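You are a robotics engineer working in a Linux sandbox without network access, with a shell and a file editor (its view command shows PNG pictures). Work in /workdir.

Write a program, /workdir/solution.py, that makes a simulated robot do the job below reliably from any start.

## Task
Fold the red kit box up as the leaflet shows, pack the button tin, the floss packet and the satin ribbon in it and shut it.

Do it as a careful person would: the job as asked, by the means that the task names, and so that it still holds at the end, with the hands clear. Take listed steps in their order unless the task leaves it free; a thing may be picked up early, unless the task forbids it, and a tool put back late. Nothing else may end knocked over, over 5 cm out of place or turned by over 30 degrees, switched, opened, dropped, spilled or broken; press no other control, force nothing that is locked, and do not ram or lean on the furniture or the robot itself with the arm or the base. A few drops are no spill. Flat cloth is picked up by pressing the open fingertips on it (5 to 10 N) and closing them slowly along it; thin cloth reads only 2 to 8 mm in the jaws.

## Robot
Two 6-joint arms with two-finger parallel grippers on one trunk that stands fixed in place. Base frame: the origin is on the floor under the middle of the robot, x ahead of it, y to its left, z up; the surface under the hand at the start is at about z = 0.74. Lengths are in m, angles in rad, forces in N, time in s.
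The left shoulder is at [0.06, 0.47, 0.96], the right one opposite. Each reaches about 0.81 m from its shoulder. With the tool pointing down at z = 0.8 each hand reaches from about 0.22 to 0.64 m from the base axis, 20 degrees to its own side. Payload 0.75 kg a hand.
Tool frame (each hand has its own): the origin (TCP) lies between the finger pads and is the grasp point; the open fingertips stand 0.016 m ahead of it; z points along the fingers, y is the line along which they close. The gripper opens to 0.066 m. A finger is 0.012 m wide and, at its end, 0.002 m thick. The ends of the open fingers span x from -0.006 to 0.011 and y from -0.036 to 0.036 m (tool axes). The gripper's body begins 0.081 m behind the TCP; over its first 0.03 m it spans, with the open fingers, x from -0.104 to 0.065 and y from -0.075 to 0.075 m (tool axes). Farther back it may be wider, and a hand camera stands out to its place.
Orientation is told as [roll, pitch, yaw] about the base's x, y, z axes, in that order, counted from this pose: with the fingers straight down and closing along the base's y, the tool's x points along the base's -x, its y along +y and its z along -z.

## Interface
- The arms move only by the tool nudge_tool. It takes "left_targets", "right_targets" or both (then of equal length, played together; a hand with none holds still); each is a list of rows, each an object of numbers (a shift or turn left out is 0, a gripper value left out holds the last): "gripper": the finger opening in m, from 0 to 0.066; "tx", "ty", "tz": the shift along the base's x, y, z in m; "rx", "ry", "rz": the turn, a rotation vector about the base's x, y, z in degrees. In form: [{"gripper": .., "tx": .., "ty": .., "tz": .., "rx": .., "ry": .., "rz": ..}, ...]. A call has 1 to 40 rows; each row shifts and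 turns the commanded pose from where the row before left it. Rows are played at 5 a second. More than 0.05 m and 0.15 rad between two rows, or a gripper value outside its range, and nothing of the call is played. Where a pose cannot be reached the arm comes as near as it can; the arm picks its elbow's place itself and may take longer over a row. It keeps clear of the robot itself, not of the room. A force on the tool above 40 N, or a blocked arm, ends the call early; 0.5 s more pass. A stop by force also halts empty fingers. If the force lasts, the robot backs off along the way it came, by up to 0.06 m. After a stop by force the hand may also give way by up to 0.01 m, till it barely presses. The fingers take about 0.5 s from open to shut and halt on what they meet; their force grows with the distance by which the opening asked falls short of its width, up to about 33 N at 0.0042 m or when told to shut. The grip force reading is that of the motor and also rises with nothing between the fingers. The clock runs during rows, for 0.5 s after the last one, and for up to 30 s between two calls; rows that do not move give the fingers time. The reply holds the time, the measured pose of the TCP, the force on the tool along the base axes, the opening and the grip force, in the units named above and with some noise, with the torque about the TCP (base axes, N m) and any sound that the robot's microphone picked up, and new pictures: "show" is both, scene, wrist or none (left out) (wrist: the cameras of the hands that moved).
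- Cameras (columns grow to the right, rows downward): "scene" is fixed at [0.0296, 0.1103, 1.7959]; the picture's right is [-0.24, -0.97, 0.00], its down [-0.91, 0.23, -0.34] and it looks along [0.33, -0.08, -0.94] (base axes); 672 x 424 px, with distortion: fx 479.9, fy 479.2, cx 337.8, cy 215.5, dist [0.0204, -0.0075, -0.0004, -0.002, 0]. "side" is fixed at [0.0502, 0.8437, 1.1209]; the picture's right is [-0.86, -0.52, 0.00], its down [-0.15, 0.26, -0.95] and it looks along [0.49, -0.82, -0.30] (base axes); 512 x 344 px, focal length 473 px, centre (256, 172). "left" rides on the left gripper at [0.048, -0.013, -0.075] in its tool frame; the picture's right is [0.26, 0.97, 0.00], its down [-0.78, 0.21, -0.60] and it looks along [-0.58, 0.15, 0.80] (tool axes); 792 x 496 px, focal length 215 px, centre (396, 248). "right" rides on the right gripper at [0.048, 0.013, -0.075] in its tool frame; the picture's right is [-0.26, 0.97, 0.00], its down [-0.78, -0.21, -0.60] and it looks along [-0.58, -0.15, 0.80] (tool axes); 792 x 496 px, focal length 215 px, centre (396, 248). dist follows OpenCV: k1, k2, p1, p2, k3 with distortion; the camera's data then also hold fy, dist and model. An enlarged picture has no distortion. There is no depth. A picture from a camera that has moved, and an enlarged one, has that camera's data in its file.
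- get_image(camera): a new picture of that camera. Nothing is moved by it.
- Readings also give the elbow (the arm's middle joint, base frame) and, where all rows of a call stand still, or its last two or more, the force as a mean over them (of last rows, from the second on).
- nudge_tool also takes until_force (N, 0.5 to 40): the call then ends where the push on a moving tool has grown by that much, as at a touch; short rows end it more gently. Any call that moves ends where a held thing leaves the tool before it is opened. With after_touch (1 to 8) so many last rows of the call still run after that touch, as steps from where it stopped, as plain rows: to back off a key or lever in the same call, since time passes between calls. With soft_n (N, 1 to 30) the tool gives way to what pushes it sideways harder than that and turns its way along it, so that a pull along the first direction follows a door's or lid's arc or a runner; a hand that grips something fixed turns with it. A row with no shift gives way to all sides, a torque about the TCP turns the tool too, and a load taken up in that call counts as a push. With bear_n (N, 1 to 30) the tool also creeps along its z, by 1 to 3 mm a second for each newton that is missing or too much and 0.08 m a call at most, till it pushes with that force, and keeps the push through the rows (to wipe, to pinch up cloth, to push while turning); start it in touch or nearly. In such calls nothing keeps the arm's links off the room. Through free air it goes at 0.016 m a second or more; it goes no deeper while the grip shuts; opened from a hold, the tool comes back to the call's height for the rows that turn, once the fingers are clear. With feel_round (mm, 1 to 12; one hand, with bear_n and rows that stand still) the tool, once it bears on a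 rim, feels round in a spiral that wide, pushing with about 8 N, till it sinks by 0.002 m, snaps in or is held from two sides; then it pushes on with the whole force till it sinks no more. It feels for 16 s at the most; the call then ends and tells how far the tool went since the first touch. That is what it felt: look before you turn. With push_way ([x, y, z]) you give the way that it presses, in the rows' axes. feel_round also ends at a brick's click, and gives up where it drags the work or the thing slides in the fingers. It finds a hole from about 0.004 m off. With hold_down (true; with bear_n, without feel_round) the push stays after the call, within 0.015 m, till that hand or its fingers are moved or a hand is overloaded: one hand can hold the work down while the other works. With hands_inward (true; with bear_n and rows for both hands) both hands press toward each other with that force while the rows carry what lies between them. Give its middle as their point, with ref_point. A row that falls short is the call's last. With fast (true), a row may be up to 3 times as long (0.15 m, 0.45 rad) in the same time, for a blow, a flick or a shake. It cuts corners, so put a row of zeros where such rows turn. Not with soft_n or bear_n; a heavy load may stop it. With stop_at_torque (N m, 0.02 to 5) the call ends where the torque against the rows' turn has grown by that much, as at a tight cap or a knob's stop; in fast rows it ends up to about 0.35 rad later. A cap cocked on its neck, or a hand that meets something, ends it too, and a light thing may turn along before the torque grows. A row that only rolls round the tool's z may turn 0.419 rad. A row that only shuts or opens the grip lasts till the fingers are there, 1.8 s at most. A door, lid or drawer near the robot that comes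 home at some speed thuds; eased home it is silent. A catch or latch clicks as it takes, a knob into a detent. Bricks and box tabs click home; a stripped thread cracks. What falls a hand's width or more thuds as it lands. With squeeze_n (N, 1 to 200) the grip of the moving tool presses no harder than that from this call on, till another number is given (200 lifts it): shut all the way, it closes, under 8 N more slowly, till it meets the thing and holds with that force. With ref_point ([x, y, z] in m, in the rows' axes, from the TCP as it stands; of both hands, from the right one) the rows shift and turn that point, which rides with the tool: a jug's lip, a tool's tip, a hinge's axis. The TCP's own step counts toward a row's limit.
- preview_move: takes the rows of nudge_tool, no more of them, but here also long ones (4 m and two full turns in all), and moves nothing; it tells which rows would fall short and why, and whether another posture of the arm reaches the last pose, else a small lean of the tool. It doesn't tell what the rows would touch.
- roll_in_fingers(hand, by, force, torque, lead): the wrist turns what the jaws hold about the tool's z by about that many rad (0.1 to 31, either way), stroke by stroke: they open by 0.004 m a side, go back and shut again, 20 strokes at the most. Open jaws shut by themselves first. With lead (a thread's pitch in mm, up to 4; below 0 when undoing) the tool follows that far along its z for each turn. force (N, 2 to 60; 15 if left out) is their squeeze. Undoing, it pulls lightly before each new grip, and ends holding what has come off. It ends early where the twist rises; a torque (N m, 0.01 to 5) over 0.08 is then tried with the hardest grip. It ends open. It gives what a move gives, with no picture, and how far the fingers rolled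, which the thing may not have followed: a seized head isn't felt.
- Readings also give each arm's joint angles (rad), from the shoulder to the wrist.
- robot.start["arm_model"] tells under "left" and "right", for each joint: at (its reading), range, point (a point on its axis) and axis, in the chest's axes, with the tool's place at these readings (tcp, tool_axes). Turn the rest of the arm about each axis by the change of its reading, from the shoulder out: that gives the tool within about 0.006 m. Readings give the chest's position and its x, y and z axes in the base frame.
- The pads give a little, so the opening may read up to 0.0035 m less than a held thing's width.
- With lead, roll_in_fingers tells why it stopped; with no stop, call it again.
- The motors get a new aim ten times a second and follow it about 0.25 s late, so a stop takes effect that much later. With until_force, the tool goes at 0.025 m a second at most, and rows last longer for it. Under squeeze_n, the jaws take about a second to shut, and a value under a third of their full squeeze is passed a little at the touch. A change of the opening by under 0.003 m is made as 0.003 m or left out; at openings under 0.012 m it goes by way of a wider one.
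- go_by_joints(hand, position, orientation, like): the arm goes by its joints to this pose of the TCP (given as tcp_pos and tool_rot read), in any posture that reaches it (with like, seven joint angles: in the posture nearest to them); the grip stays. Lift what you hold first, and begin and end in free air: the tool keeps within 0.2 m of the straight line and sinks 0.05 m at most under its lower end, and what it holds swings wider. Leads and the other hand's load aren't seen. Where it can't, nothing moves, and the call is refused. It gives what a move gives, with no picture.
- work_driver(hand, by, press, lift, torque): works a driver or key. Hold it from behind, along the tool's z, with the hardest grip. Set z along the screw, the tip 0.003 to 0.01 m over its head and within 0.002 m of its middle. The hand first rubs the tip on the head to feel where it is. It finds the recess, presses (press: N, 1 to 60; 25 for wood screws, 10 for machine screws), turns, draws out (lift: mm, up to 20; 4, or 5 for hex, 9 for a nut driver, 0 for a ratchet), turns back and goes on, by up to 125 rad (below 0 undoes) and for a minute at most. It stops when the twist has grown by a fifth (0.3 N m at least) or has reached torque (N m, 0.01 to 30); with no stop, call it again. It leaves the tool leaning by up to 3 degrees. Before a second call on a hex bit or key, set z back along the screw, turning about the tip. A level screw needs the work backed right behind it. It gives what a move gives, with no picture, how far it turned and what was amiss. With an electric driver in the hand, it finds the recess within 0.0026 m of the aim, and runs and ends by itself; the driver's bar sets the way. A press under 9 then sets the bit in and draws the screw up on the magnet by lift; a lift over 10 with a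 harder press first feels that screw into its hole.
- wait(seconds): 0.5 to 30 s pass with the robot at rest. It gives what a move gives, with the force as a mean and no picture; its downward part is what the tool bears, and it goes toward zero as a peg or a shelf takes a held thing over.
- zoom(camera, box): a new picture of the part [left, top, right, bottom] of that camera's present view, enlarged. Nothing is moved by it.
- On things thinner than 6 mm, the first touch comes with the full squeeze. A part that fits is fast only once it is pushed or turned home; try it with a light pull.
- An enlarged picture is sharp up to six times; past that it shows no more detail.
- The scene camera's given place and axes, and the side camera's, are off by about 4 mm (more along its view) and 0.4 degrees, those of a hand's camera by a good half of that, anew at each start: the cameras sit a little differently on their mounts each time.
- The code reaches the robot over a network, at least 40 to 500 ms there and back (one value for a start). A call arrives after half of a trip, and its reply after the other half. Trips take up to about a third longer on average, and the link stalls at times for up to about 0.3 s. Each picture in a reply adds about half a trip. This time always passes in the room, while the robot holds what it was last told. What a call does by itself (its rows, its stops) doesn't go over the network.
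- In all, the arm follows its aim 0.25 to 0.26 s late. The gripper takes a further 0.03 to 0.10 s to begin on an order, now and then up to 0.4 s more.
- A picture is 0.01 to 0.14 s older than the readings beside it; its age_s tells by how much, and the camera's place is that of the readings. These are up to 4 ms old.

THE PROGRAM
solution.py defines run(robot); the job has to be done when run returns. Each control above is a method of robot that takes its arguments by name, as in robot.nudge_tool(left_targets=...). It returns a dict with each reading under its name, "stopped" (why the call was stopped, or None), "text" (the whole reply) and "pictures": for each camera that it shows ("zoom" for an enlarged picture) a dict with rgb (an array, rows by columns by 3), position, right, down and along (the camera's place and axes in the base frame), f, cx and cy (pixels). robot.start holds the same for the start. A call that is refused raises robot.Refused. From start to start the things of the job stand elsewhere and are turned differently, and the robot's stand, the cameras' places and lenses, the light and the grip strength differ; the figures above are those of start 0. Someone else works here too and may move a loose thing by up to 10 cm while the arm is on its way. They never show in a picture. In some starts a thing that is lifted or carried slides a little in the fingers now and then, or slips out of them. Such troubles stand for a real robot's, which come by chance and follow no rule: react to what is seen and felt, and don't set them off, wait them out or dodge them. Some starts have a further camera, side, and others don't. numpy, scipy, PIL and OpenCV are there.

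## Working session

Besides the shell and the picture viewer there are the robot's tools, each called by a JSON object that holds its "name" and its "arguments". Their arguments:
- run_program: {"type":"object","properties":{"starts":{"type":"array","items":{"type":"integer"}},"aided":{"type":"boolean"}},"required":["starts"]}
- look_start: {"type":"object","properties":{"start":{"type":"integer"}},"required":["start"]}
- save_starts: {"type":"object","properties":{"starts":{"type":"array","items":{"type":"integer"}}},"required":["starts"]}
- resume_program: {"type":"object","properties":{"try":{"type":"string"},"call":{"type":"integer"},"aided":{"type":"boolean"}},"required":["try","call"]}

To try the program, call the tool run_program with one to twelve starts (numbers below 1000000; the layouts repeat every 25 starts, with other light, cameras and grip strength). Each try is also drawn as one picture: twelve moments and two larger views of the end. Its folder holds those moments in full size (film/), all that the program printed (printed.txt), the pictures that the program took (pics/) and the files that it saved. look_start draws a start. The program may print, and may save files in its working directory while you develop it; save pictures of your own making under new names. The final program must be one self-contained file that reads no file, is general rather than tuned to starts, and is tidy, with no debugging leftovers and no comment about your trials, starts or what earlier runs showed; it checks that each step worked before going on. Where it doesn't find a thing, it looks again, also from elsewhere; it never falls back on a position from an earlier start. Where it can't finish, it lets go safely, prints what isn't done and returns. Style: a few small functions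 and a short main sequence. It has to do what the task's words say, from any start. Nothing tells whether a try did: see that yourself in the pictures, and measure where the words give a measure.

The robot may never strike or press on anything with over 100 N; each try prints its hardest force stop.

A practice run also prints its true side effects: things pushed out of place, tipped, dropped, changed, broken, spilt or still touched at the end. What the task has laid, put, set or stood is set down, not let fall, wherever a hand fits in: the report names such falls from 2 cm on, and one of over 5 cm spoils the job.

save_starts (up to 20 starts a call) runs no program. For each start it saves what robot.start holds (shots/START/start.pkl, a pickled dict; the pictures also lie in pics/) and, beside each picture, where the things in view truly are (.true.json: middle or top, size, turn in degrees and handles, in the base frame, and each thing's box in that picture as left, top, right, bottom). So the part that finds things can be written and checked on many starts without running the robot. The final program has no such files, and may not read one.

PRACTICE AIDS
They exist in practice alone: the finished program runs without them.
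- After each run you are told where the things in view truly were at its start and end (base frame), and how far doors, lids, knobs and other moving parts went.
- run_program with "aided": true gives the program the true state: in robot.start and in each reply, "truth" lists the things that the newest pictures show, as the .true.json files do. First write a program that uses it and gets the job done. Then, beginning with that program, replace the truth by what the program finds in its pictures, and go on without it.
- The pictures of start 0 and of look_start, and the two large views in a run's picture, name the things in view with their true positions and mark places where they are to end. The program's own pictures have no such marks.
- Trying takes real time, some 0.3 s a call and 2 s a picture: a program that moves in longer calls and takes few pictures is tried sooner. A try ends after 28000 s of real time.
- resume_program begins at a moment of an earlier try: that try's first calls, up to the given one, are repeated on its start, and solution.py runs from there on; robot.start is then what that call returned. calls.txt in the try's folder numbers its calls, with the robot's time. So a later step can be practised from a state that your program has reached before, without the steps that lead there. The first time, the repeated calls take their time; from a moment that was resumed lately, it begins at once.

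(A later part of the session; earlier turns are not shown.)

{"name": "run_program", "arguments": {"starts": [175,176,177,178,179,180,181,182,183,184,185,186]}}

```text
start 175: the program ran to its end; ended at 1115 s after 412 calls; force stops 0; side effects: none; picture: runs/083_start175/film.png
truly, at the start (base frame, m): red kit box middle [0.405, 0.036, 0.741], turned 175.0 degrees; button tin middle [0.358, 0.318, 0.749], turned 24.0 degrees; red kit box inside top [0.405, 0.035, 0.742], turned 175.0 degrees; floss packet middle [0.544, 0.387, 0.749], turned -134.0 degrees; satin ribbon middle [0.414, -0.467, 0.749], turned -1.0 degrees; red kit box right front ear middle [0.309, 0.156, 0.741], turned to -0.0 degrees (shut 90.0, open 0.0); red kit box right back ear middle [0.289, -0.064, 0.741], turned to 0.0 degrees (shut 90.0, open 0.0); red kit box wall top middle [0.417, 0.174, 0.741], turned to -0.0 degrees (shut 90.0, open 0.0); red kit box front wall middle [0.415, 0.146, 0.741], turned to -0.0 degrees (shut 90.0, open 0.0); red kit box inner wall middle [0.42, 0.202, 0.741], turned to -0.0 degrees (shut 90.0, open 0.0); red kit box right lid wing middle [0.288, -0.176, 0.741], turned to 0.0 degrees (shut 90.0, open 0.0); red kit box right side middle [0.299, 0.045, 0.741], turned to -0.0 degrees (shut 90.0, open 0.0); red kit box back wall middle [0.396, -0.074, 0.741], turned to -0.0 degrees (shut 90.0, open 0.0); red kit box lid middle [0.386, -0.181, 0.741], turned to 0.0 degrees (shut 90.0, open 0.0); red kit box left front ear middle [0.521, 0.138, 0.741], turned to -0.0 degrees (shut 90.0, open 0.0); red kit box lid flap middle [0.377, -0.283, 0.741], turned to 0.0 degrees (shut 90.0, open 0.0)
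truly, at the end (base frame, m): red kit box middle [0.405, 0.002, 0.741], turned -179.0 degrees; button tin middle [0.431, 0.031, 0.751], turned 92.0 degrees; red kit box inside top [0.405, 0.001, 0.742], turned -179.0 degrees; floss packet middle [0.373, 0.026, 0.751], turned -89.0 degrees; satin ribbon middle [0.427, -0.038, 0.751], turned -91.0 degrees; red kit box wall top middle [0.403, 0.085, 0.793], turned to 90.6 degrees (shut 90.0, open 0.0); red kit box right front ear middle [0.351, 0.084, 0.767], turned to 89.6 degrees (shut 90.0, open 0.0)
truly, parts that move: red kit box right front ear turns from 90 (shut) to 0 (open) degrees: -0 at the start, -27.3 to 132.7 on the way, 89.6 at the end; red kit box right back ear turns from 90 (shut) to 0 (open) degrees: 0 at the start, -27.3 to 164.9 on the way, 95.8 at the end; red kit box wall top turns from 90 (shut) to 0 (open) degrees: -0 at the start, -0 to 91.9 on the way, 90.6 at the end; red kit box front wall turns from 90 (shut) to 0 (open) degrees: -0 at the start, -0 to 91.5 on the way, 89.5 at the end; red kit box inner wall turns from 90 (shut) to 0 (open) degrees: -0 at the start, -0.1 to 124.4 on the way, 88.6 at the end; red kit box right lid wing turns from 90 (shut) to 0 (open) degrees: 0 at the start, 0 to 158.9 on the way, 94.4 at the end; red kit box right side turns from 90 (shut) to 0 (open) degrees: -0 at the start, -0 to 148.8 on the way, 89.3 at the end; red kit box back wall turns from 90 (shut) to 0 (open) degrees: -0 at the start, -1.3 to 90.6 on the way, 88.3 at the end
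The box is folded, packed and shut.

start 176: the program ran to its end; ended at 1197 s after 438 calls; force stops 0; side effects: none; picture: runs/083_start176/film.png
truly, at the start (base frame, m): red kit box middle [0.461, 0.03, 0.741], turned -174.0 degrees; button tin middle [0.603, 0.357, 0.749], turned 53.0 degrees; red kit box inside top [0.461, 0.029, 0.742], turned -174.0 degrees; floss packet middle [0.401, 0.294, 0.749], turned -65.0 degrees; satin ribbon middle [0.402, -0.429, 0.749], turned -56.0 degrees; red kit box right back ear middle [0.367, -0.09, 0.741], turned to 0.0 degrees (shut 90.0, open 0.0); red kit box inner wall middle [0.444, 0.196, 0.741], turned to -0.0 degrees (shut 90.0, open 0.0); red kit box right lid wing middle [0.387, -0.2, 0.741], turned to 0.0 degrees (shut 90.0, open 0.0); red kit box right front ear middle [0.343, 0.13, 0.741], turned to -0.0 degrees (shut 90.0, open 0.0); red kit box wall top middle [0.447, 0.169, 0.741], turned to -0.0 degrees (shut 90.0, open 0.0); red kit box front wall middle [0.45, 0.14, 0.741], turned to -0.0 degrees (shut 90.0, open 0.0); red kit box right side middle [0.355, 0.019, 0.741], turned to -0.0 degrees (shut 90.0, open 0.0); red kit box back wall middle [0.473, -0.08, 0.741], turned to -0.0 degrees (shut 90.0, open 0.0); red kit box lid middle [0.484, -0.186, 0.741], turned to 0.0 degrees (shut 90.0, open 0.0); red kit box left front ear middle [0.556, 0.152, 0.741], turned to -0.0 degrees (shut 90.0, open 0.0); red kit box lid flap middle [0.495, -0.289, 0.741], turned to 0.0 degrees (shut 90.0, open 0.0)
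truly, at the end (base frame, m): red kit box middle [0.405, 0.002, 0.741], turned -179.0 degrees; button tin middle [0.432, 0.034, 0.751], turned 92.0 degrees; red kit box inside top [0.405, 0.001, 0.742], turned -179.0 degrees; floss packet middle [0.38, 0.025, 0.751], turned -89.0 degrees; satin ribbon middle [0.427, -0.04, 0.751], turned -146.0 degrees; red kit box wall top middle [0.404, 0.085, 0.793], turned to 90.6 degrees (shut 90.0, open 0.0); red kit box right front ear middle [0.352, 0.084, 0.767], turned to 89.6 degrees (shut 90.0, open 0.0)
truly, parts that move: red kit box right back ear turns from 90 (shut) to 0 (open) degrees: 0 at the start, -21.9 to 164.5 on the way, 96.7 at the end; red kit box inner wall turns from 90 (shut) to 0 (open) degrees: -0 at the start, -0.1 to 124.3 on the way, 88.6 at the end; red kit box right lid wing turns from 90 (shut) to 0 (open) degrees: 0 at the start, 0 to 157.5 on the way, 93.5 at the end; red kit box right front ear turns from 90 (shut) to 0 (open) degrees: -0 at the start, -21.9 to 133.4 on the way, 89.6 at the end; red kit box wall top turns from 90 (shut) to 0 (open) degrees: -0 at the start, -0 to 92.1 on the way, 90.6 at the end; red kit box front wall turns from 90 (shut) to 0 (open) degrees: -0 at the start, -0 to 90.7 on the way, 89.5 at the end; red kit box right side turns from 90 (shut) to 0 (open) degrees: -0 at the start, -0 to 146.9 on the way, 89.3 at the end; red kit box back wall turns from 90 (shut) to 0 (open) degrees: -0 at the start, -0.2 to 90.6 on the way, 88.4 at the end
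The box is folded, packed and shut.

start 177: the program ran to its end; ended at 1187 s after 419 calls; force stops 0; side effects: none; picture: runs/083_start177/film.png
truly, at the start (base frame, m): red kit box middle [0.369, 0.084, 0.741], turned 161.0 degrees; button tin middle [0.514, 0.343, 0.749], turned -37.0 degrees; red kit box inside top [0.369, 0.083, 0.742], turned 161.0 degrees; floss packet middle [0.376, 0.35, 0.749], turned -64.0 degrees; satin ribbon middle [0.601, -0.417, 0.749], turned -30.0 degrees; red kit box back wall middle [0.333, -0.02, 0.741], turned to -0.0 degrees (shut 90.0, open 0.0); red kit box lid middle [0.298, -0.121, 0.741], turned to -0.0 degrees (shut 90.0, open 0.0); red kit box left back ear middle [0.434, -0.054, 0.741], turned to 0.0 degrees (shut 90.0, open 0.0); red kit box left lid wing middle [0.389, -0.157, 0.741], turned to 0.0 degrees (shut 90.0, open 0.0); red kit box right back ear middle [0.232, 0.016, 0.741], turned to 0.0 degrees (shut 90.0, open 0.0); red kit box right lid wing middle [0.204, -0.093, 0.741], turned to 0.0 degrees (shut 90.0, open 0.0); red kit box left side middle [0.47, 0.049, 0.741], turned to -0.0 degrees (shut 90.0, open 0.0); red kit box lid flap middle [0.264, -0.218, 0.741], turned to 0.0 degrees (shut 90.0, open 0.0); red kit box right side middle [0.268, 0.12, 0.741], turned to -0.0 degrees (shut 90.0, open 0.0); red kit box inner wall middle [0.424, 0.242, 0.741], turned to -0.0 degrees (shut 90.0, open 0.0); red kit box wall top middle [0.415, 0.216, 0.741], turned to -0.0 degrees (shut 90.0, open 0.0)
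truly, at the end (base frame, m): red kit box middle [0.407, 0.006, 0.741], turned -179.0 degrees; button tin middle [0.431, 0.037, 0.751], turned -92.0 degrees; red kit box inside top [0.407, 0.005, 0.742], turned -179.0 degrees; floss packet middle [0.376, 0.027, 0.751], turned -89.0 degrees; satin ribbon middle [0.428, -0.035, 0.751], turned 63.0 degrees; corner post middle [0.37, -0.85, 0.793], turned -90.0 degrees; red kit box wall top middle [0.406, 0.088, 0.793], turned to 92.9 degrees (shut 90.0, open 0.0); red kit box right front ear middle [0.354, 0.088, 0.767], turned to 89.6 degrees (shut 90.0, open 0.0)
truly, parts that move: red kit box back wall turns from 90 (shut) to 0 (open) degrees: -0 at the start, -0.4 to 90.6 on the way, 88.6 at the end; red kit box lid turns from 90 (shut) to 0 (open) degrees: -0 at the start, -1.6 to 92.6 on the way, 92.6 at the end; red kit box left back ear turns from 90 (shut) to 0 (open) degrees: 0 at the start, -8 to 166.7 on the way, 98.5 at the end; red kit box left lid wing turns from 90 (shut) to 0 (open) degrees: 0 at the start, 0 to 149.4 on the way, 88.5 at the end; red kit box right back ear turns from 90 (shut) to 0 (open) degrees: 0 at the start, -27.7 to 164.1 on the way, 97.1 at the end; red kit box right lid wing turns from 90 (shut) to 0 (open) degrees: 0 at the start, 0 to 156.4 on the way, 93 at the end; red kit box left side turns from 90 (shut) to 0 (open) degrees: -0 at the start, -0 to 141.6 on the way, 89.5 at the end; red kit box lid flap turns from 90 (shut) to 0 (open) degrees: 0 at the start, -14.6 to 120.5 on the way, 87.5 at the end
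The box is folded, packed and shut.

start 178: the program ran to its end; ended at 1419 s after 470 calls; force stops 0; side effects: none; picture: runs/083_start178/film.png
truly, at the start (base frame, m): red kit box middle [0.502, 0.2, 0.741], turned 161.0 degrees; button tin middle [0.6, 0.381, 0.751], turned 104.0 degrees; red kit box inside top [0.501, 0.199, 0.742], turned 161.0 degrees; floss packet middle [0.718, 0.427, 0.749], turned -29.0 degrees; satin ribbon middle [0.455, -0.302, 0.749], turned -123.0 degrees; red kit box right lid wing middle [0.337, 0.022, 0.741], turned to 0.0 degrees (shut 90.0, open 0.0); red kit box lid middle [0.431, -0.006, 0.741], turned to 0.0 degrees (shut 90.0, open 0.0); red kit box right back ear middle [0.365, 0.13, 0.741], turned to 0.0 degrees (shut 90.0, open 0.0); red kit box lid flap middle [0.398, -0.103, 0.741], turned to 0.0 degrees (shut 90.0, open 0.0); red kit box right front ear middle [0.437, 0.34, 0.741], turned to -0.0 degrees (shut 90.0, open 0.0); red kit box back wall middle [0.466, 0.095, 0.741], turned to -0.0 degrees (shut 90.0, open 0.0); red kit box right side middle [0.4, 0.235, 0.741], turned to -0.0 degrees (shut 90.0, open 0.0); red kit box front wall middle [0.537, 0.305, 0.741], turned to -0.0 degrees (shut 90.0, open 0.0); red kit box wall top middle [0.547, 0.332, 0.741], turned to -0.0 degrees (shut 90.0, open 0.0); red kit box left lid wing middle [0.523, -0.041, 0.741], turned to 0.0 degrees (shut 90.0, open 0.0); red kit box inner wall middle [0.556, 0.358, 0.741], turned to -0.0 degrees (shut 90.0, open 0.0)
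truly, at the end (base frame, m): red kit box middle [0.399, 0.003, 0.741], turned -179.0 degrees; button tin middle [0.425, 0.03, 0.751], turned 93.0 degrees; red kit box inside top [0.399, 0.002, 0.742], turned -179.0 degrees; floss packet middle [0.367, 0.026, 0.751], turned -89.0 degrees; satin ribbon middle [0.425, -0.044, 0.751], turned -30.0 degrees; corner post middle [0.42, -0.8, 0.793], turned -90.0 degrees; red kit box right front ear middle [0.347, 0.085, 0.767], turned to 89.6 degrees (shut 90.0, open 0.0)
truly, parts that move: red kit box right lid wing turns from 90 (shut) to 0 (open) degrees: 0 at the start, 0 to 157.6 on the way, 93.8 at the end; red kit box lid turns from 90 (shut) to 0 (open) degrees: 0 at the start, -1.6 to 91.8 on the way, 91.8 at the end; red kit box right back ear turns from 90 (shut) to 0 (open) degrees: 0 at the start, -25.8 to 165 on the way, 96.4 at the end; red kit box lid flap turns from 90 (shut) to 0 (open) degrees: 0 at the start, -14.4 to 126.7 on the way, 88.1 at the end; red kit box right front ear turns from 90 (shut) to 0 (open) degrees: -0 at the start, -25.8 to 133.7 on the way, 89.6 at the end; red kit box back wall turns from 90 (shut) to 0 (open) degrees: -0 at the start, -0.8 to 90.6 on the way, 88.4 at the end; red kit box right side turns from 90 (shut) to 0 (open) degrees: -0 at the start, -0 to 148.3 on the way, 89.4 at the end; red kit box front wall turns from 90 (shut) to 0 (open) degrees: -0 at the start, -0 to 90.5 on the way, 89.5 at the end
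The box is folded, packed and shut.

start 179: the program ran to its end; ended at 640 s after 265 calls; force stops 0; side effects: none; picture: runs/083_start179/film.png
truly, at the start (base frame, m): red kit box middle [0.46, 0.158, 0.741], turned 160.0 degrees; button tin middle [0.624, 0.293, 0.75], turned 162.0 degrees; red kit box inside top [0.46, 0.156, 0.742], turned 160.0 degrees; floss packet middle [0.367, 0.383, 0.749], turned 165.0 degrees; satin ribbon middle [0.441, -0.322, 0.749], turned 167.0 degrees; red kit box inner wall middle [0.518, 0.314, 0.741], turned to 0.0 degrees (shut 90.0, open 0.0); red kit box right front ear middle [0.399, 0.299, 0.741], turned to -0.0 degrees (shut 90.0, open 0.0); red kit box wall top middle [0.508, 0.288, 0.741], turned to 0.0 degrees (shut 90.0, open 0.0); red kit box front wall middle [0.499, 0.261, 0.741], turned to -0.0 degrees (shut 90.0, open 0.0); red kit box right lid wing middle [0.291, -0.016, 0.741], turned to 0.0 degrees (shut 90.0, open 0.0); red kit box lid middle [0.384, -0.047, 0.741], turned to 0.0 degrees (shut 90.0, open 0.0); red kit box right side middle [0.36, 0.195, 0.741], turned to -0.0 degrees (shut 90.0, open 0.0); red kit box lid flap middle [0.348, -0.143, 0.741], turned to 0.0 degrees (shut 90.0, open 0.0); red kit box left front ear middle [0.599, 0.225, 0.741], turned to 0.0 degrees (shut 90.0, open 0.0); red kit box right back ear middle [0.322, 0.092, 0.741], turned to 0.0 degrees (shut 90.0, open 0.0); red kit box back wall middle [0.421, 0.054, 0.741], turned to -0.0 degrees (shut 90.0, open 0.0)
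truly, at the end (base frame, m): red kit box middle [0.401, -0.012, 0.741], turned 180.0 degrees; button tin middle [0.472, 0.403, 0.749], turned -179.0 degrees; red kit box inside top [0.401, -0.013, 0.742], turned 180.0 degrees; floss packet middle [0.367, 0.383, 0.749], turned 165.0 degrees; satin ribbon middle [0.451, -0.429, 0.749], turned 166.0 degrees; red kit box lid flap middle [0.399, -0.332, 0.741], turned to 0.0 degrees (shut 90.0, open 0.0); red kit box right lid wing middle [0.302, -0.233, 0.741], turned to 0.1 degrees (shut 90.0, open 0.0); red kit box lid middle [0.4, -0.23, 0.741], turned to 0.0 degrees (shut 90.0, open 0.0); red kit box left lid wing middle [0.498, -0.234, 0.741], turned to 0.1 degrees (shut 90.0, open 0.0); red kit box right back ear middle [0.313, -0.121, 0.767], turned to -12.7 degrees (shut 90.0, open 0.0); corner post middle [0.37, -0.85, 0.793], turned -90.0 degrees; red kit box wall top middle [0.402, 0.106, 0.784], turned to 37.2 degrees (shut 90.0, open 0.0); red kit box back wall middle [0.401, -0.123, 0.741], turned to -0.0 degrees (shut 90.0, open 0.0); red kit box inner wall middle [0.402, 0.085, 0.801], turned to 57.0 degrees (shut 90.0, open 0.0)
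truly, parts that move: red kit box inner wall turns from 90 (shut) to 0 (open) degrees: 0 at the start, -0.1 to 105.8 on the way, 57 at the end; red kit box right front ear turns from 90 (shut) to 0 (open) degrees: -0 at the start, -27.7 to 132.3 on the way, 86.7 at the end; red kit box wall top turns from 90 (shut) to 0 (open) degrees: 0 at the start, -0.1 to 67.8 on the way, 37.2 at the end; red kit box front wall turns from 90 (shut) to 0 (open) degrees: -0 at the start, -0 to 90.6 on the way, 50.7 at the end; red kit box right lid wing turns from 90 (shut) to 0 (open) degrees: 0 at the start, 0 to 0.1 on the way, 0.1 at the end; red kit box lid turns from 90 (shut) to 0 (open) degrees: 0 at the start, -0.1 to 0.2 on the way, 0 at the end; red kit box right side turns from 90 (shut) to 0 (open) degrees: -0 at the start, -0 to 149.8 on the way, 88.5 at the end; red kit box lid flap turns from 90 (shut) to 0 (open) degrees: 0 at the start, 0 to 0.1 on the way, 0 at the end
Trouble: stopped in row 2 (left hand): the held thing left the tool; the commanded pose is now the measured one
Trouble: the box isn't where it should be
Trouble: the box isn't where it should be
Trouble: the box isn't where it should be
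Trouble: the box isn't where it should be
Not done: lock the front wall, turn the far back ear in, turn the near back ear in, fold the back wall, fold the far wing, fold the near wing, fold the lid's flap, stand the lid up, pack the button tin, pack the floss packet, pack the satin ribbon, shut the box

start 180: the program ran to its end; ended at 1357 s after 444 calls; force stops 0; side effects: none; picture: runs/083_start180/film.png
truly, at the start (base frame, m): red kit box middle [0.452, 0.09, 0.741], turned 4.0 degrees; button tin middle [0.322, 0.495, 0.749], turned 65.0 degrees; red kit box inside top [0.452, 0.091, 0.742], turned 4.0 degrees; floss packet middle [0.47, 0.531, 0.749], turned 169.0 degrees; satin ribbon middle [0.466, -0.221, 0.749], turned 75.0 degrees; red kit box left front ear middle [0.354, -0.029, 0.741], turned to -0.0 degrees (shut 90.0, open 0.0); red kit box left side middle [0.346, 0.082, 0.741], turned to -0.0 degrees (shut 90.0, open 0.0); red kit box front wall middle [0.461, -0.02, 0.741], turned to -0.0 degrees (shut 90.0, open 0.0); red kit box wall top middle [0.463, -0.049, 0.741], turned to -0.0 degrees (shut 90.0, open 0.0); red kit box inner wall middle [0.465, -0.077, 0.741], turned to -0.0 degrees (shut 90.0, open 0.0); red kit box left back ear middle [0.338, 0.192, 0.741], turned to 0.0 degrees (shut 90.0, open 0.0); red kit box left lid wing middle [0.338, 0.304, 0.741], turned to 0.0 degrees (shut 90.0, open 0.0); red kit box lid flap middle [0.429, 0.41, 0.741], turned to 0.0 degrees (shut 90.0, open 0.0); red kit box lid middle [0.436, 0.307, 0.741], turned to 0.0 degrees (shut 90.0, open 0.0); red kit box back wall middle [0.444, 0.2, 0.741], turned to -0.0 degrees (shut 90.0, open 0.0); red kit box right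 front ear middle [0.567, -0.013, 0.741], turned to -0.0 degrees (shut 90.0, open 0.0)
truly, at the end (base frame, m): red kit box middle [0.402, -0.007, 0.741], turned -1.0 degrees; button tin middle [0.43, 0.022, 0.751], turned 89.0 degrees; red kit box inside top [0.402, -0.006, 0.742], turned -1.0 degrees; floss packet middle [0.372, 0.017, 0.751], turned 86.0 degrees; satin ribbon middle [0.419, -0.051, 0.751], turned 164.0 degrees; corner post middle [0.32, -0.75, 0.793], turned -90.0 degrees; corner post middle [0.32, -0.81, 0.793], turned -90.0 degrees; door panel middle [0.436, -0.775, 0.793], turned -90.0 degrees; red kit box wall top middle [0.4, -0.09, 0.793], turned to 91.1 degrees (shut 90.0, open 0.0); red kit box left front ear middle [0.348, -0.088, 0.767], turned to 89.6 degrees (shut 90.0, open 0.0); corner post middle [0.32, -0.87, 0.793], turned -90.0 degrees
truly, parts that move: red kit box left front ear turns from 90 (shut) to 0 (open) degrees: -0 at the start, -25.4 to 134 on the way, 89.6 at the end; red kit box left side turns from 90 (shut) to 0 (open) degrees: -0 at the start, -0 to 148.1 on the way, 89.5 at the end; red kit box front wall turns from 90 (shut) to 0 (open) degrees: -0 at the start, -0 to 90.5 on the way, 89.5 at the end; red kit box wall top turns from 90 (shut) to 0 (open) degrees: -0 at the start, -0 to 92.8 on the way, 91.1 at the end; red kit box inner wall turns from 90 (shut) to 0 (open) degrees: -0 at the start, -0.1 to 124.4 on the way, 88.1 at the end; red kit box left back ear turns from 90 (shut) to 0 (open) degrees: 0 at the start, -25.3 to 165.2 on the way, 95.8 at the end; red kit box left lid wing turns from 90 (shut) to 0 (open) degrees: 0 at the start, 0 to 160.7 on the way, 95.7 at the end; red kit box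 lid flap turns from 90 (shut) to 0 (open) degrees: 0 at the start, -14.6 to 120 on the way, 87.5 at the end
The box is folded, packed and shut.

start 181: the program ran to its end; ended at 1233 s after 460 calls; force stops 0; side effects: none; picture: runs/083_start181/film.png
truly, at the start (base frame, m): red kit box middle [0.443, -0.066, 0.741], turned 5.0 degrees; button tin middle [0.654, 0.322, 0.749], turned 73.0 degrees; red kit box inside top [0.442, -0.065, 0.742], turned 5.0 degrees; floss packet middle [0.349, 0.343, 0.749], turned 29.0 degrees; satin ribbon middle [0.47, -0.402, 0.749], turned 156.0 degrees; red kit box left front ear middle [0.346, -0.187, 0.741], turned to -0.0 degrees (shut 90.0, open 0.0); red kit box left side middle [0.336, -0.075, 0.741], turned to -0.0 degrees (shut 90.0, open 0.0); red kit box front wall middle [0.452, -0.177, 0.741], turned to -0.0 degrees (shut 90.0, open 0.0); red kit box wall top middle [0.454, -0.205, 0.741], turned to -0.0 degrees (shut 90.0, open 0.0); red kit box left lid wing middle [0.326, 0.146, 0.741], turned to 0.0 degrees (shut 90.0, open 0.0); red kit box inner wall middle [0.457, -0.233, 0.741], turned to -0.0 degrees (shut 90.0, open 0.0); red kit box left back ear middle [0.327, 0.034, 0.741], turned to 0.0 degrees (shut 90.0, open 0.0); red kit box lid middle [0.424, 0.151, 0.741], turned to 0.0 degrees (shut 90.0, open 0.0); red kit box back wall middle [0.433, 0.044, 0.741], turned to -0.0 degrees (shut 90.0, open 0.0); red kit box lid flap middle [0.416, 0.253, 0.741], turned to 0.0 degrees (shut 90.0, open 0.0); red kit box right front ear middle [0.558, -0.168, 0.741], turned to -0.0 degrees (shut 90.0, open 0.0)
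truly, at the end (base frame, m): red kit box middle [0.398, -0.003, 0.741], turned -1.0 degrees; button tin middle [0.426, 0.025, 0.751], turned 90.0 degrees; red kit box inside top [0.398, -0.002, 0.742], turned -1.0 degrees; floss packet middle [0.371, 0.024, 0.751], turned -90.0 degrees; satin ribbon middle [0.416, -0.048, 0.751], turned -116.0 degrees; red kit box wall top middle [0.397, -0.086, 0.793], turned to 92.6 degrees (shut 90.0, open 0.0); red kit box left front ear middle [0.345, -0.085, 0.767], turned to 89.6 degrees (shut 90.0, open 0.0)
truly, parts that move: red kit box left front ear turns from 90 (shut) to 0 (open) degrees: -0 at the start, -27.7 to 131.6 on the way, 89.6 at the end; red kit box left side turns from 90 (shut) to 0 (open) degrees: -0 at the start, -0 to 149.5 on the way, 89.5 at the end; red kit box front wall turns from 90 (shut) to 0 (open) degrees: -0 at the start, -0 to 90.6 on the way, 89.5 at the end; red kit box wall top turns from 90 (shut) to 0 (open) degrees: -0 at the start, -0 to 94.2 on the way, 92.6 at the end; red kit box left lid wing turns from 90 (shut) to 0 (open) degrees: 0 at the start, 0 to 160.7 on the way, 95.5 at the end; red kit box inner wall turns from 90 (shut) to 0 (open) degrees: -0 at the start, -0.1 to 114.6 on the way, 86.6 at the end; red kit box left back ear turns from 90 (shut) to 0 (open) degrees: 0 at the start, -27.7 to 165.3 on the way, 96.6 at the end; red kit box lid turns from 90 (shut) to 0 (open) degrees: 0 at the start, -1.3 to 92 on the way, 92 at the end
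The box is folded, packed and shut.

start 182: the program ran to its end; ended at 921 s after 327 calls; force stops 4, the hardest at 40 N; side effects: none; picture: runs/083_start182/film.png
truly, at the start (base frame, m): red kit box middle [0.459, 0.079, 0.741], turned -176.0 degrees; button tin middle [0.623, 0.314, 0.749], turned -178.0 degrees; red kit box inside top [0.459, 0.078, 0.742], turned -176.0 degrees; floss packet middle [0.489, 0.352, 0.749], turned -9.0 degrees; satin ribbon middle [0.565, -0.452, 0.749], turned 145.0 degrees; red kit box right front ear middle [0.344, 0.182, 0.741], turned to -0.0 degrees (shut 90.0, open 0.0); red kit box wall top middle [0.448, 0.218, 0.741], turned to -0.0 degrees (shut 90.0, open 0.0); red kit box inner wall middle [0.446, 0.246, 0.741], turned to -0.0 degrees (shut 90.0, open 0.0); red kit box front wall middle [0.45, 0.19, 0.741], turned to -0.0 degrees (shut 90.0, open 0.0); red kit box right back ear middle [0.361, -0.038, 0.741], turned to 0.0 degrees (shut 90.0, open 0.0); red kit box right side middle [0.352, 0.071, 0.741], turned to -0.0 degrees (shut 90.0, open 0.0); red kit box right lid wing middle [0.378, -0.149, 0.741], turned to 0.0 degrees (shut 90.0, open 0.0); red kit box back wall middle [0.467, -0.031, 0.741], turned to -0.0 degrees (shut 90.0, open 0.0); red kit box lid middle [0.475, -0.138, 0.741], turned to 0.0 degrees (shut 90.0, open 0.0); red kit box left front ear middle [0.556, 0.199, 0.741], turned to -0.0 degrees (shut 90.0, open 0.0); red kit box left side middle [0.565, 0.088, 0.741], turned to -0.0 degrees (shut 90.0, open 0.0)
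truly, at the end (base frame, m): red kit box middle [0.4, -0.028, 0.741], turned -179.0 degrees; button tin middle [0.623, 0.314, 0.749], turned -178.0 degrees; red kit box inside top [0.4, -0.029, 0.742], turned -179.0 degrees; floss packet middle [0.489, 0.352, 0.749], turned -9.0 degrees; satin ribbon middle [0.565, -0.452, 0.749], turned 145.0 degrees; red kit box lid flap middle [0.404, -0.348, 0.741], turned to 0.1 degrees (shut 90.0, open 0.0); red kit box right lid wing middle [0.305, -0.25, 0.741], turned to 0.1 degrees (shut 90.0, open 0.0); red kit box lid middle [0.403, -0.245, 0.741], turned to -0.0 degrees (shut 90.0, open 0.0); red kit box left lid wing middle [0.501, -0.248, 0.741], turned to 0.1 degrees (shut 90.0, open 0.0); red kit box right back ear middle [0.314, -0.138, 0.767], turned to -11.6 degrees (shut 90.0, open 0.0); red kit box back wall middle [0.401, -0.138, 0.741], turned to -0.0 degrees (shut 90.0, open 0.0); red kit box left back ear middle [0.485, -0.137, 0.767], turned to -0.5 degrees (shut 90.0, open 0.0)
truly, parts that move: red kit box right front ear turns from 90 (shut) to 0 (open) degrees: -0 at the start, -33.2 to 135.1 on the way, 87.2 at the end; red kit box wall top turns from 90 (shut) to 0 (open) degrees: -0 at the start, -0 to 67.6 on the way, 36.6 at the end; red kit box inner wall turns from 90 (shut) to 0 (open) degrees: -0 at the start, -0.2 to 100.8 on the way, 55.9 at the end; red kit box front wall turns from 90 (shut) to 0 (open) degrees: -0 at the start, -0 to 90.8 on the way, 51.2 at the end; red kit box right back ear turns from 90 (shut) to 0 (open) degrees: 0 at the start, -33.2 to 0 on the way, -11.6 at the end; red kit box right side turns from 90 (shut) to 0 (open) degrees: -0 at the start, -0 to 151.2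 on the way, 89.1 at the end; red kit box right lid wing turns from 90 (shut) to 0 (open) degrees: 0 at the start, 0 to 0.1 on the way, 0.1 at the end; red kit box back wall turns from 90 (shut) to 0 (open) degrees: -0 at the start, -0.2 to 0.1 on the way, -0 at the end
Trouble: stopped in row 5 (left hand): the force on the tool passed its limit at 40 N (the readings are from after the stop); the commanded pose is now the measured one
Trouble: the box isn't where it should be
Trouble: stopped in row 5 (left hand): the force on the tool passed its limit at 40 N (the readings are from after the stop); the commanded pose is now the measured one
Trouble: stopped in row 5 (left hand): the force on the tool passed its limit at 40 N (the readings are from after the stop); the commanded pose is now the measured one
Trouble: stopped in row 5 (left hand): the force on the tool passed its limit at 40 N (the readings are from after the stop); the commanded pose is now the measured one
Not done: lock the front wall, turn the far back ear in, turn the near back ear in, fold the back wall, fold the far wing, fold the near wing, fold the lid's flap, stand the lid up, pack the button tin, pack the floss packet, pack the satin ribbon, shut the box

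start 183: the program ran to its end; ended at 1210 s after 438 calls; force stops 0; side effects: none; picture: runs/083_start183/film.png
truly, at the start (base frame, m): red kit box middle [0.357, 0.119, 0.741], turned -40.0 degrees; button tin middle [0.32, 0.353, 0.749], turned 16.0 degrees; red kit box inside top [0.358, 0.12, 0.742], turned -40.0 degrees; floss packet middle [0.385, 0.513, 0.749], turned -75.0 degrees; satin ribbon middle [0.573, -0.22, 0.749], turned 169.0 degrees; red kit box front wall middle [0.286, 0.034, 0.741], turned to -0.0 degrees (shut 90.0, open 0.0); red kit box wall top middle [0.268, 0.013, 0.741], turned to -0.0 degrees (shut 90.0, open 0.0); red kit box inner wall middle [0.25, -0.009, 0.741], turned to -0.0 degrees (shut 90.0, open 0.0); red kit box right front ear middle [0.367, -0.035, 0.741], turned to -0.0 degrees (shut 90.0, open 0.0); red kit box left front ear middle [0.204, 0.102, 0.741], turned to -0.0 degrees (shut 90.0, open 0.0); red kit box left lid wing middle [0.424, 0.352, 0.741], turned to 0.0 degrees (shut 90.0, open 0.0); red kit box right side middle [0.439, 0.05, 0.741], turned to -0.0 degrees (shut 90.0, open 0.0); red kit box left side middle [0.275, 0.188, 0.741], turned to -0.0 degrees (shut 90.0, open 0.0); red kit box lid flap middle [0.563, 0.364, 0.741], turned to 0.0 degrees (shut 90.0, open 0.0); red kit box lid middle [0.497, 0.286, 0.741], turned to 0.0 degrees (shut 90.0, open 0.0); red kit box left back ear middle [0.346, 0.272, 0.741], turned to 0.0 degrees (shut 90.0, open 0.0)
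truly, at the end (base frame, m): red kit box middle [0.405, -0.003, 0.741], turned -1.0 degrees; button tin middle [0.434, 0.025, 0.751], turned 89.0 degrees; red kit box inside top [0.405, -0.002, 0.742], turned -1.0 degrees; floss packet middle [0.375, 0.018, 0.751], turned -92.0 degrees; satin ribbon middle [0.42, -0.045, 0.751], turned 79.0 degrees; corner post middle [0.32, -0.75, 0.793], turned -90.0 degrees; corner post middle [0.32, -0.81, 0.793], turned -90.0 degrees; corner post middle [0.32, -0.87, 0.793], turned -90.0 degrees
truly, parts that move: red kit box front wall turns from 90 (shut) to 0 (open) degrees: -0 at the start, -0 to 90.5 on the way, 89.5 at the end; red kit box wall top turns from 90 (shut) to 0 (open) degrees: -0 at the start, -0.1 to 91.6 on the way, 90.1 at the end; red kit box inner wall turns from 90 (shut) to 0 (open) degrees: -0 at the start, -0.1 to 124.5 on the way, 89.1 at the end; red kit box right front ear turns from 90 (shut) to 0 (open) degrees: -0 at the start, -5.8 to 131.4 on the way, 89.6 at the end; red kit box left front ear turns from 90 (shut) to 0 (open) degrees: -0 at the start, -23.4 to 130.4 on the way, 89.6 at the end; red kit box left lid wing turns from 90 (shut) to 0 (open) degrees: 0 at the start, 0 to 156.5 on the way, 92.9 at the end; red kit box right side turns from 90 (shut) to 0 (open) degrees: -0 at the start, -0 to 140.5 on the way, 89.2 at the end; red kit box left side turns from 90 (shut) to 0 (open) degrees: -0 at the start, -0 to 147.4 on the way, 89.2 at the end
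The box is folded, packed and shut.

start 184: the program ran to its end; ended at 1180 s after 423 calls; force stops 0; side effects: none; picture: runs/083_start184/film.png
truly, at the start (base frame, m): red kit box middle [0.436, -0.056, 0.741], turned 11.0 degrees; button tin middle [0.652, 0.386, 0.749], turned 138.0 degrees; red kit box inside top [0.435, -0.055, 0.742], turned 11.0 degrees; floss packet middle [0.439, 0.378, 0.749], turned 170.0 degrees; satin ribbon middle [0.473, -0.321, 0.749], turned -15.0 degrees; red kit box lid middle [0.396, 0.158, 0.741], turned to 0.0 degrees (shut 90.0, open 0.0); red kit box lid flap middle [0.377, 0.259, 0.741], turned to 0.0 degrees (shut 90.0, open 0.0); red kit box left lid wing middle [0.298, 0.144, 0.741], turned to 0.0 degrees (shut 90.0, open 0.0); red kit box right lid wing middle [0.491, 0.18, 0.741], turned to 0.0 degrees (shut 90.0, open 0.0); red kit box left side middle [0.33, -0.075, 0.741], turned to 0.0 degrees (shut 90.0, open 0.0); red kit box left front ear middle [0.351, -0.185, 0.741], turned to -0.0 degrees (shut 90.0, open 0.0); red kit box back wall middle [0.415, 0.053, 0.741], turned to -0.0 degrees (shut 90.0, open 0.0); red kit box left back ear middle [0.31, 0.033, 0.741], turned to 0.0 degrees (shut 90.0, open 0.0); red kit box front wall middle [0.456, -0.165, 0.741], turned to -0.0 degrees (shut 90.0, open 0.0); red kit box wall top middle [0.461, -0.193, 0.741], turned to -0.0 degrees (shut 90.0, open 0.0); red kit box right back ear middle [0.52, 0.072, 0.741], turned to 0.0 degrees (shut 90.0, open 0.0)
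truly, at the end (base frame, m): red kit box middle [0.405, -0.006, 0.741], turned -1.0 degrees; button tin middle [0.438, 0.024, 0.751], turned 89.0 degrees; red kit box inside top [0.405, -0.005, 0.742], turned -1.0 degrees; floss packet middle [0.376, 0.015, 0.751], turned -91.0 degrees; satin ribbon middle [0.425, -0.047, 0.751], turned -105.0 degrees; red kit box wall top middle [0.404, -0.089, 0.793], turned to 89.7 degrees (shut 90.0, open 0.0); red kit box left front ear middle [0.352, -0.088, 0.767], turned to 89.6 degrees (shut 90.0, open 0.0)
truly, parts that move: red kit box lid turns from 90 (shut) to 0 (open) degrees: 0 at the start, -1.6 to 92.7 on the way, 92.7 at the end; red kit box lid flap turns from 90 (shut) to 0 (open) degrees: 0 at the start, -15.8 to 125.4 on the way, 87.3 at the end; red kit box left lid wing turns from 90 (shut) to 0 (open) degrees: 0 at the start, 0 to 158.7 on the way, 94.3 at the end; red kit box right lid wing turns from 90 (shut) to 0 (open) degrees: 0 at the start, 0 to 150.6 on the way, 89.1 at the end; red kit box left side turns from 90 (shut) to 0 (open) degrees: 0 at the start, 0 to 149.6 on the way, 89.5 at the end; red kit box left front ear turns from 90 (shut) to 0 (open) degrees: -0 at the start, -27.7 to 133.5 on the way, 89.6 at the end; red kit box back wall turns from 90 (shut) to 0 (open) degrees: -0 at the start, -0.9 to 90.6 on the way, 88.5 at the end; red kit box left back ear turns from 90 (shut) to 0 (open) degrees: 0 at the start, -27.7 to 165.2 on the way, 97.1 at the end
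The box is folded, packed and shut.

start 185: the program ran to its end; ended at 1330 s after 510 calls; force stops 0; side effects: none; picture: runs/083_start185/film.png
truly, at the start (base frame, m): red kit box middle [0.483, 0.046, 0.741], turned -174.0 degrees; button tin middle [0.685, 0.218, 0.749], turned -99.0 degrees; red kit box inside top [0.483, 0.044, 0.742], turned -174.0 degrees; floss packet middle [0.6, 0.322, 0.749], turned -133.0 degrees; satin ribbon middle [0.487, -0.374, 0.749], turned -15.0 degrees; red kit box right back ear middle [0.389, -0.076, 0.741], turned to 0.0 degrees (shut 90.0, open 0.0); red kit box right lid wing middle [0.41, -0.186, 0.741], turned to 0.0 degrees (shut 90.0, open 0.0); red kit box right side middle [0.376, 0.034, 0.741], turned to -0.0 degrees (shut 90.0, open 0.0); red kit box back wall middle [0.495, -0.064, 0.741], turned to -0.0 degrees (shut 90.0, open 0.0); red kit box lid middle [0.507, -0.171, 0.741], turned to 0.0 degrees (shut 90.0, open 0.0); red kit box lid flap middle [0.519, -0.273, 0.741], turned to 0.0 degrees (shut 90.0, open 0.0); red kit box left lid wing middle [0.605, -0.163, 0.741], turned to 0.0 degrees (shut 90.0, open 0.0); red kit box right front ear middle [0.364, 0.144, 0.741], turned to -0.0 degrees (shut 90.0, open 0.0); red kit box left back ear middle [0.601, -0.052, 0.741], turned to 0.0 degrees (shut 90.0, open 0.0); red kit box front wall middle [0.47, 0.156, 0.741], turned to -0.0 degrees (shut 90.0, open 0.0); red kit box left side middle [0.589, 0.058, 0.741], turned to -0.0 degrees (shut 90.0, open 0.0)
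truly, at the end (base frame, m): red kit box middle [0.392, -0.002, 0.741], turned -180.0 degrees; button tin middle [0.42, 0.033, 0.751], turned -89.0 degrees; red kit box inside top [0.392, -0.003, 0.742], turned -180.0 degrees; floss packet middle [0.363, 0.019, 0.751], turned -89.0 degrees; satin ribbon middle [0.417, -0.049, 0.751], turned 74.0 degrees; red kit box right back ear middle [0.338, -0.081, 0.767], turned to 96.8 degrees (shut 90.0, open 0.0); red kit box back wall middle [0.392, -0.088, 0.767], turned to 88.4 degrees (shut 90.0, open 0.0)
truly, parts that move: red kit box right back ear turns from 90 (shut) to 0 (open) degrees: 0 at the start, -24.2 to 167 on the way, 96.8 at the end; red kit box right lid wing turns from 90 (shut) to 0 (open) degrees: 0 at the start, 0 to 156.7 on the way, 93.1 at the end; red kit box right side turns from 90 (shut) to 0 (open) degrees: -0 at the start, -0 to 147.7 on the way, 89.3 at the end; red kit box back wall turns from 90 (shut) to 0 (open) degrees: -0 at the start, -0.6 to 90.6 on the way, 88.4 at the end; red kit box lid turns from 90 (shut) to 0 (open) degrees: 0 at the start, -1.3 to 91.5 on the way, 91.5 at the end; red kit box lid flap turns from 90 (shut) to 0 (open) degrees: 0 at the start, -15.7 to 118.9 on the way, 88.4 at the end; red kit box left lid wing turns from 90 (shut) to 0 (open) degrees: 0 at the start, 0 to 149.9 on the way, 88.7 at the end; red kit box right front ear turns from 90 (shut) to 0 (open) degrees: -0 at the start, -24.2 to 131.3 on the way, 89.6 at the end
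The box is folded, packed and shut.

start 186: the program ran to its end; ended at 1225 s after 448 calls; force stops 0; side effects: none; picture: runs/083_start186/film.png
truly, at the start (base frame, m): red kit box middle [0.436, 0.205, 0.741], turned 169.0 degrees; button tin middle [0.302, 0.509, 0.749], turned -132.0 degrees; red kit box inside top [0.435, 0.204, 0.742], turned 169.0 degrees; floss packet middle [0.311, 0.43, 0.749], turned 3.0 degrees; satin ribbon middle [0.435, -0.315, 0.749], turned -163.0 degrees; red kit box right lid wing middle [0.296, 0.007, 0.741], turned to 0.0 degrees (shut 90.0, open 0.0); red kit box right back ear middle [0.309, 0.118, 0.741], turned to 0.0 degrees (shut 90.0, open 0.0); red kit box lid middle [0.393, -0.008, 0.741], turned to 0.0 degrees (shut 90.0, open 0.0); red kit box back wall middle [0.414, 0.097, 0.741], turned to -0.0 degrees (shut 90.0, open 0.0); red kit box lid flap middle [0.372, -0.109, 0.741], turned to 0.0 degrees (shut 90.0, open 0.0); red kit box right side middle [0.331, 0.226, 0.741], turned to -0.0 degrees (shut 90.0, open 0.0); red kit box left lid wing middle [0.488, -0.031, 0.741], turned to 0.0 degrees (shut 90.0, open 0.0); red kit box right front ear middle [0.353, 0.335, 0.741], turned to -0.0 degrees (shut 90.0, open 0.0); red kit box left back ear middle [0.519, 0.076, 0.741], turned to 0.0 degrees (shut 90.0, open 0.0); red kit box inner wall middle [0.468, 0.369, 0.741], turned to -0.0 degrees (shut 90.0, open 0.0); red kit box wall top middle [0.463, 0.341, 0.741], turned to -0.0 degrees (shut 90.0, open 0.0)
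truly, at the end (base frame, m): red kit box middle [0.387, -0.005, 0.741], turned -179.0 degrees; button tin middle [0.413, 0.025, 0.751], turned -90.0 degrees; red kit box inside top [0.387, -0.006, 0.742], turned -179.0 degrees; floss packet middle [0.358, 0.013, 0.751], turned 90.0 degrees; satin ribbon middle [0.41, -0.048, 0.751], turned 107.0 degrees; corner post middle [0.32, -0.75, 0.793], turned -90.0 degrees; corner post middle [0.32, -0.81, 0.793], turned -90.0 degrees; door panel middle [0.436, -0.775, 0.793], turned -90.0 degrees; corner post middle [0.32, -0.87, 0.793], turned -90.0 degrees; red kit box right back ear middle [0.334, -0.085, 0.767], turned to 96.2 degrees (shut 90.0, open 0.0); window panel middle [0.544, -0.775, 0.793], turned -90.0 degrees
truly, parts that move: red kit box right lid wing turns from 90 (shut) to 0 (open) degrees: 0 at the start, 0 to 156.7 on the way, 93.1 at the end; red kit box right back ear turns from 90 (shut) to 0 (open) degrees: 0 at the start, -27.7 to 164.1 on the way, 96.2 at the end; red kit box lid turns from 90 (shut) to 0 (open) degrees: 0 at the start, -1.7 to 93 on the way, 93 at the end; red kit box back wall turns from 90 (shut) to 0 (open) degrees: -0 at the start, -0.8 to 90.6 on the way, 88.4 at the end; red kit box lid flap turns from 90 (shut) to 0 (open) degrees: 0 at the start, -14.8 to 126.3 on the way, 87 at the end; red kit box right side turns from 90 (shut) to 0 (open) degrees: -0 at the start, -0 to 149.3 on the way, 89.6 at the end; red kit box left lid wing turns from 90 (shut) to 0 (open) degrees: 0 at the start, 0 to 148.5 on the way, 88.1 at the end; red kit box right front ear turns from 90 (shut) to 0 (open) degrees: -0 at the start, -27.7 to 133.3 on the way, 89.6 at the end
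The box is folded, packed and shut.
```

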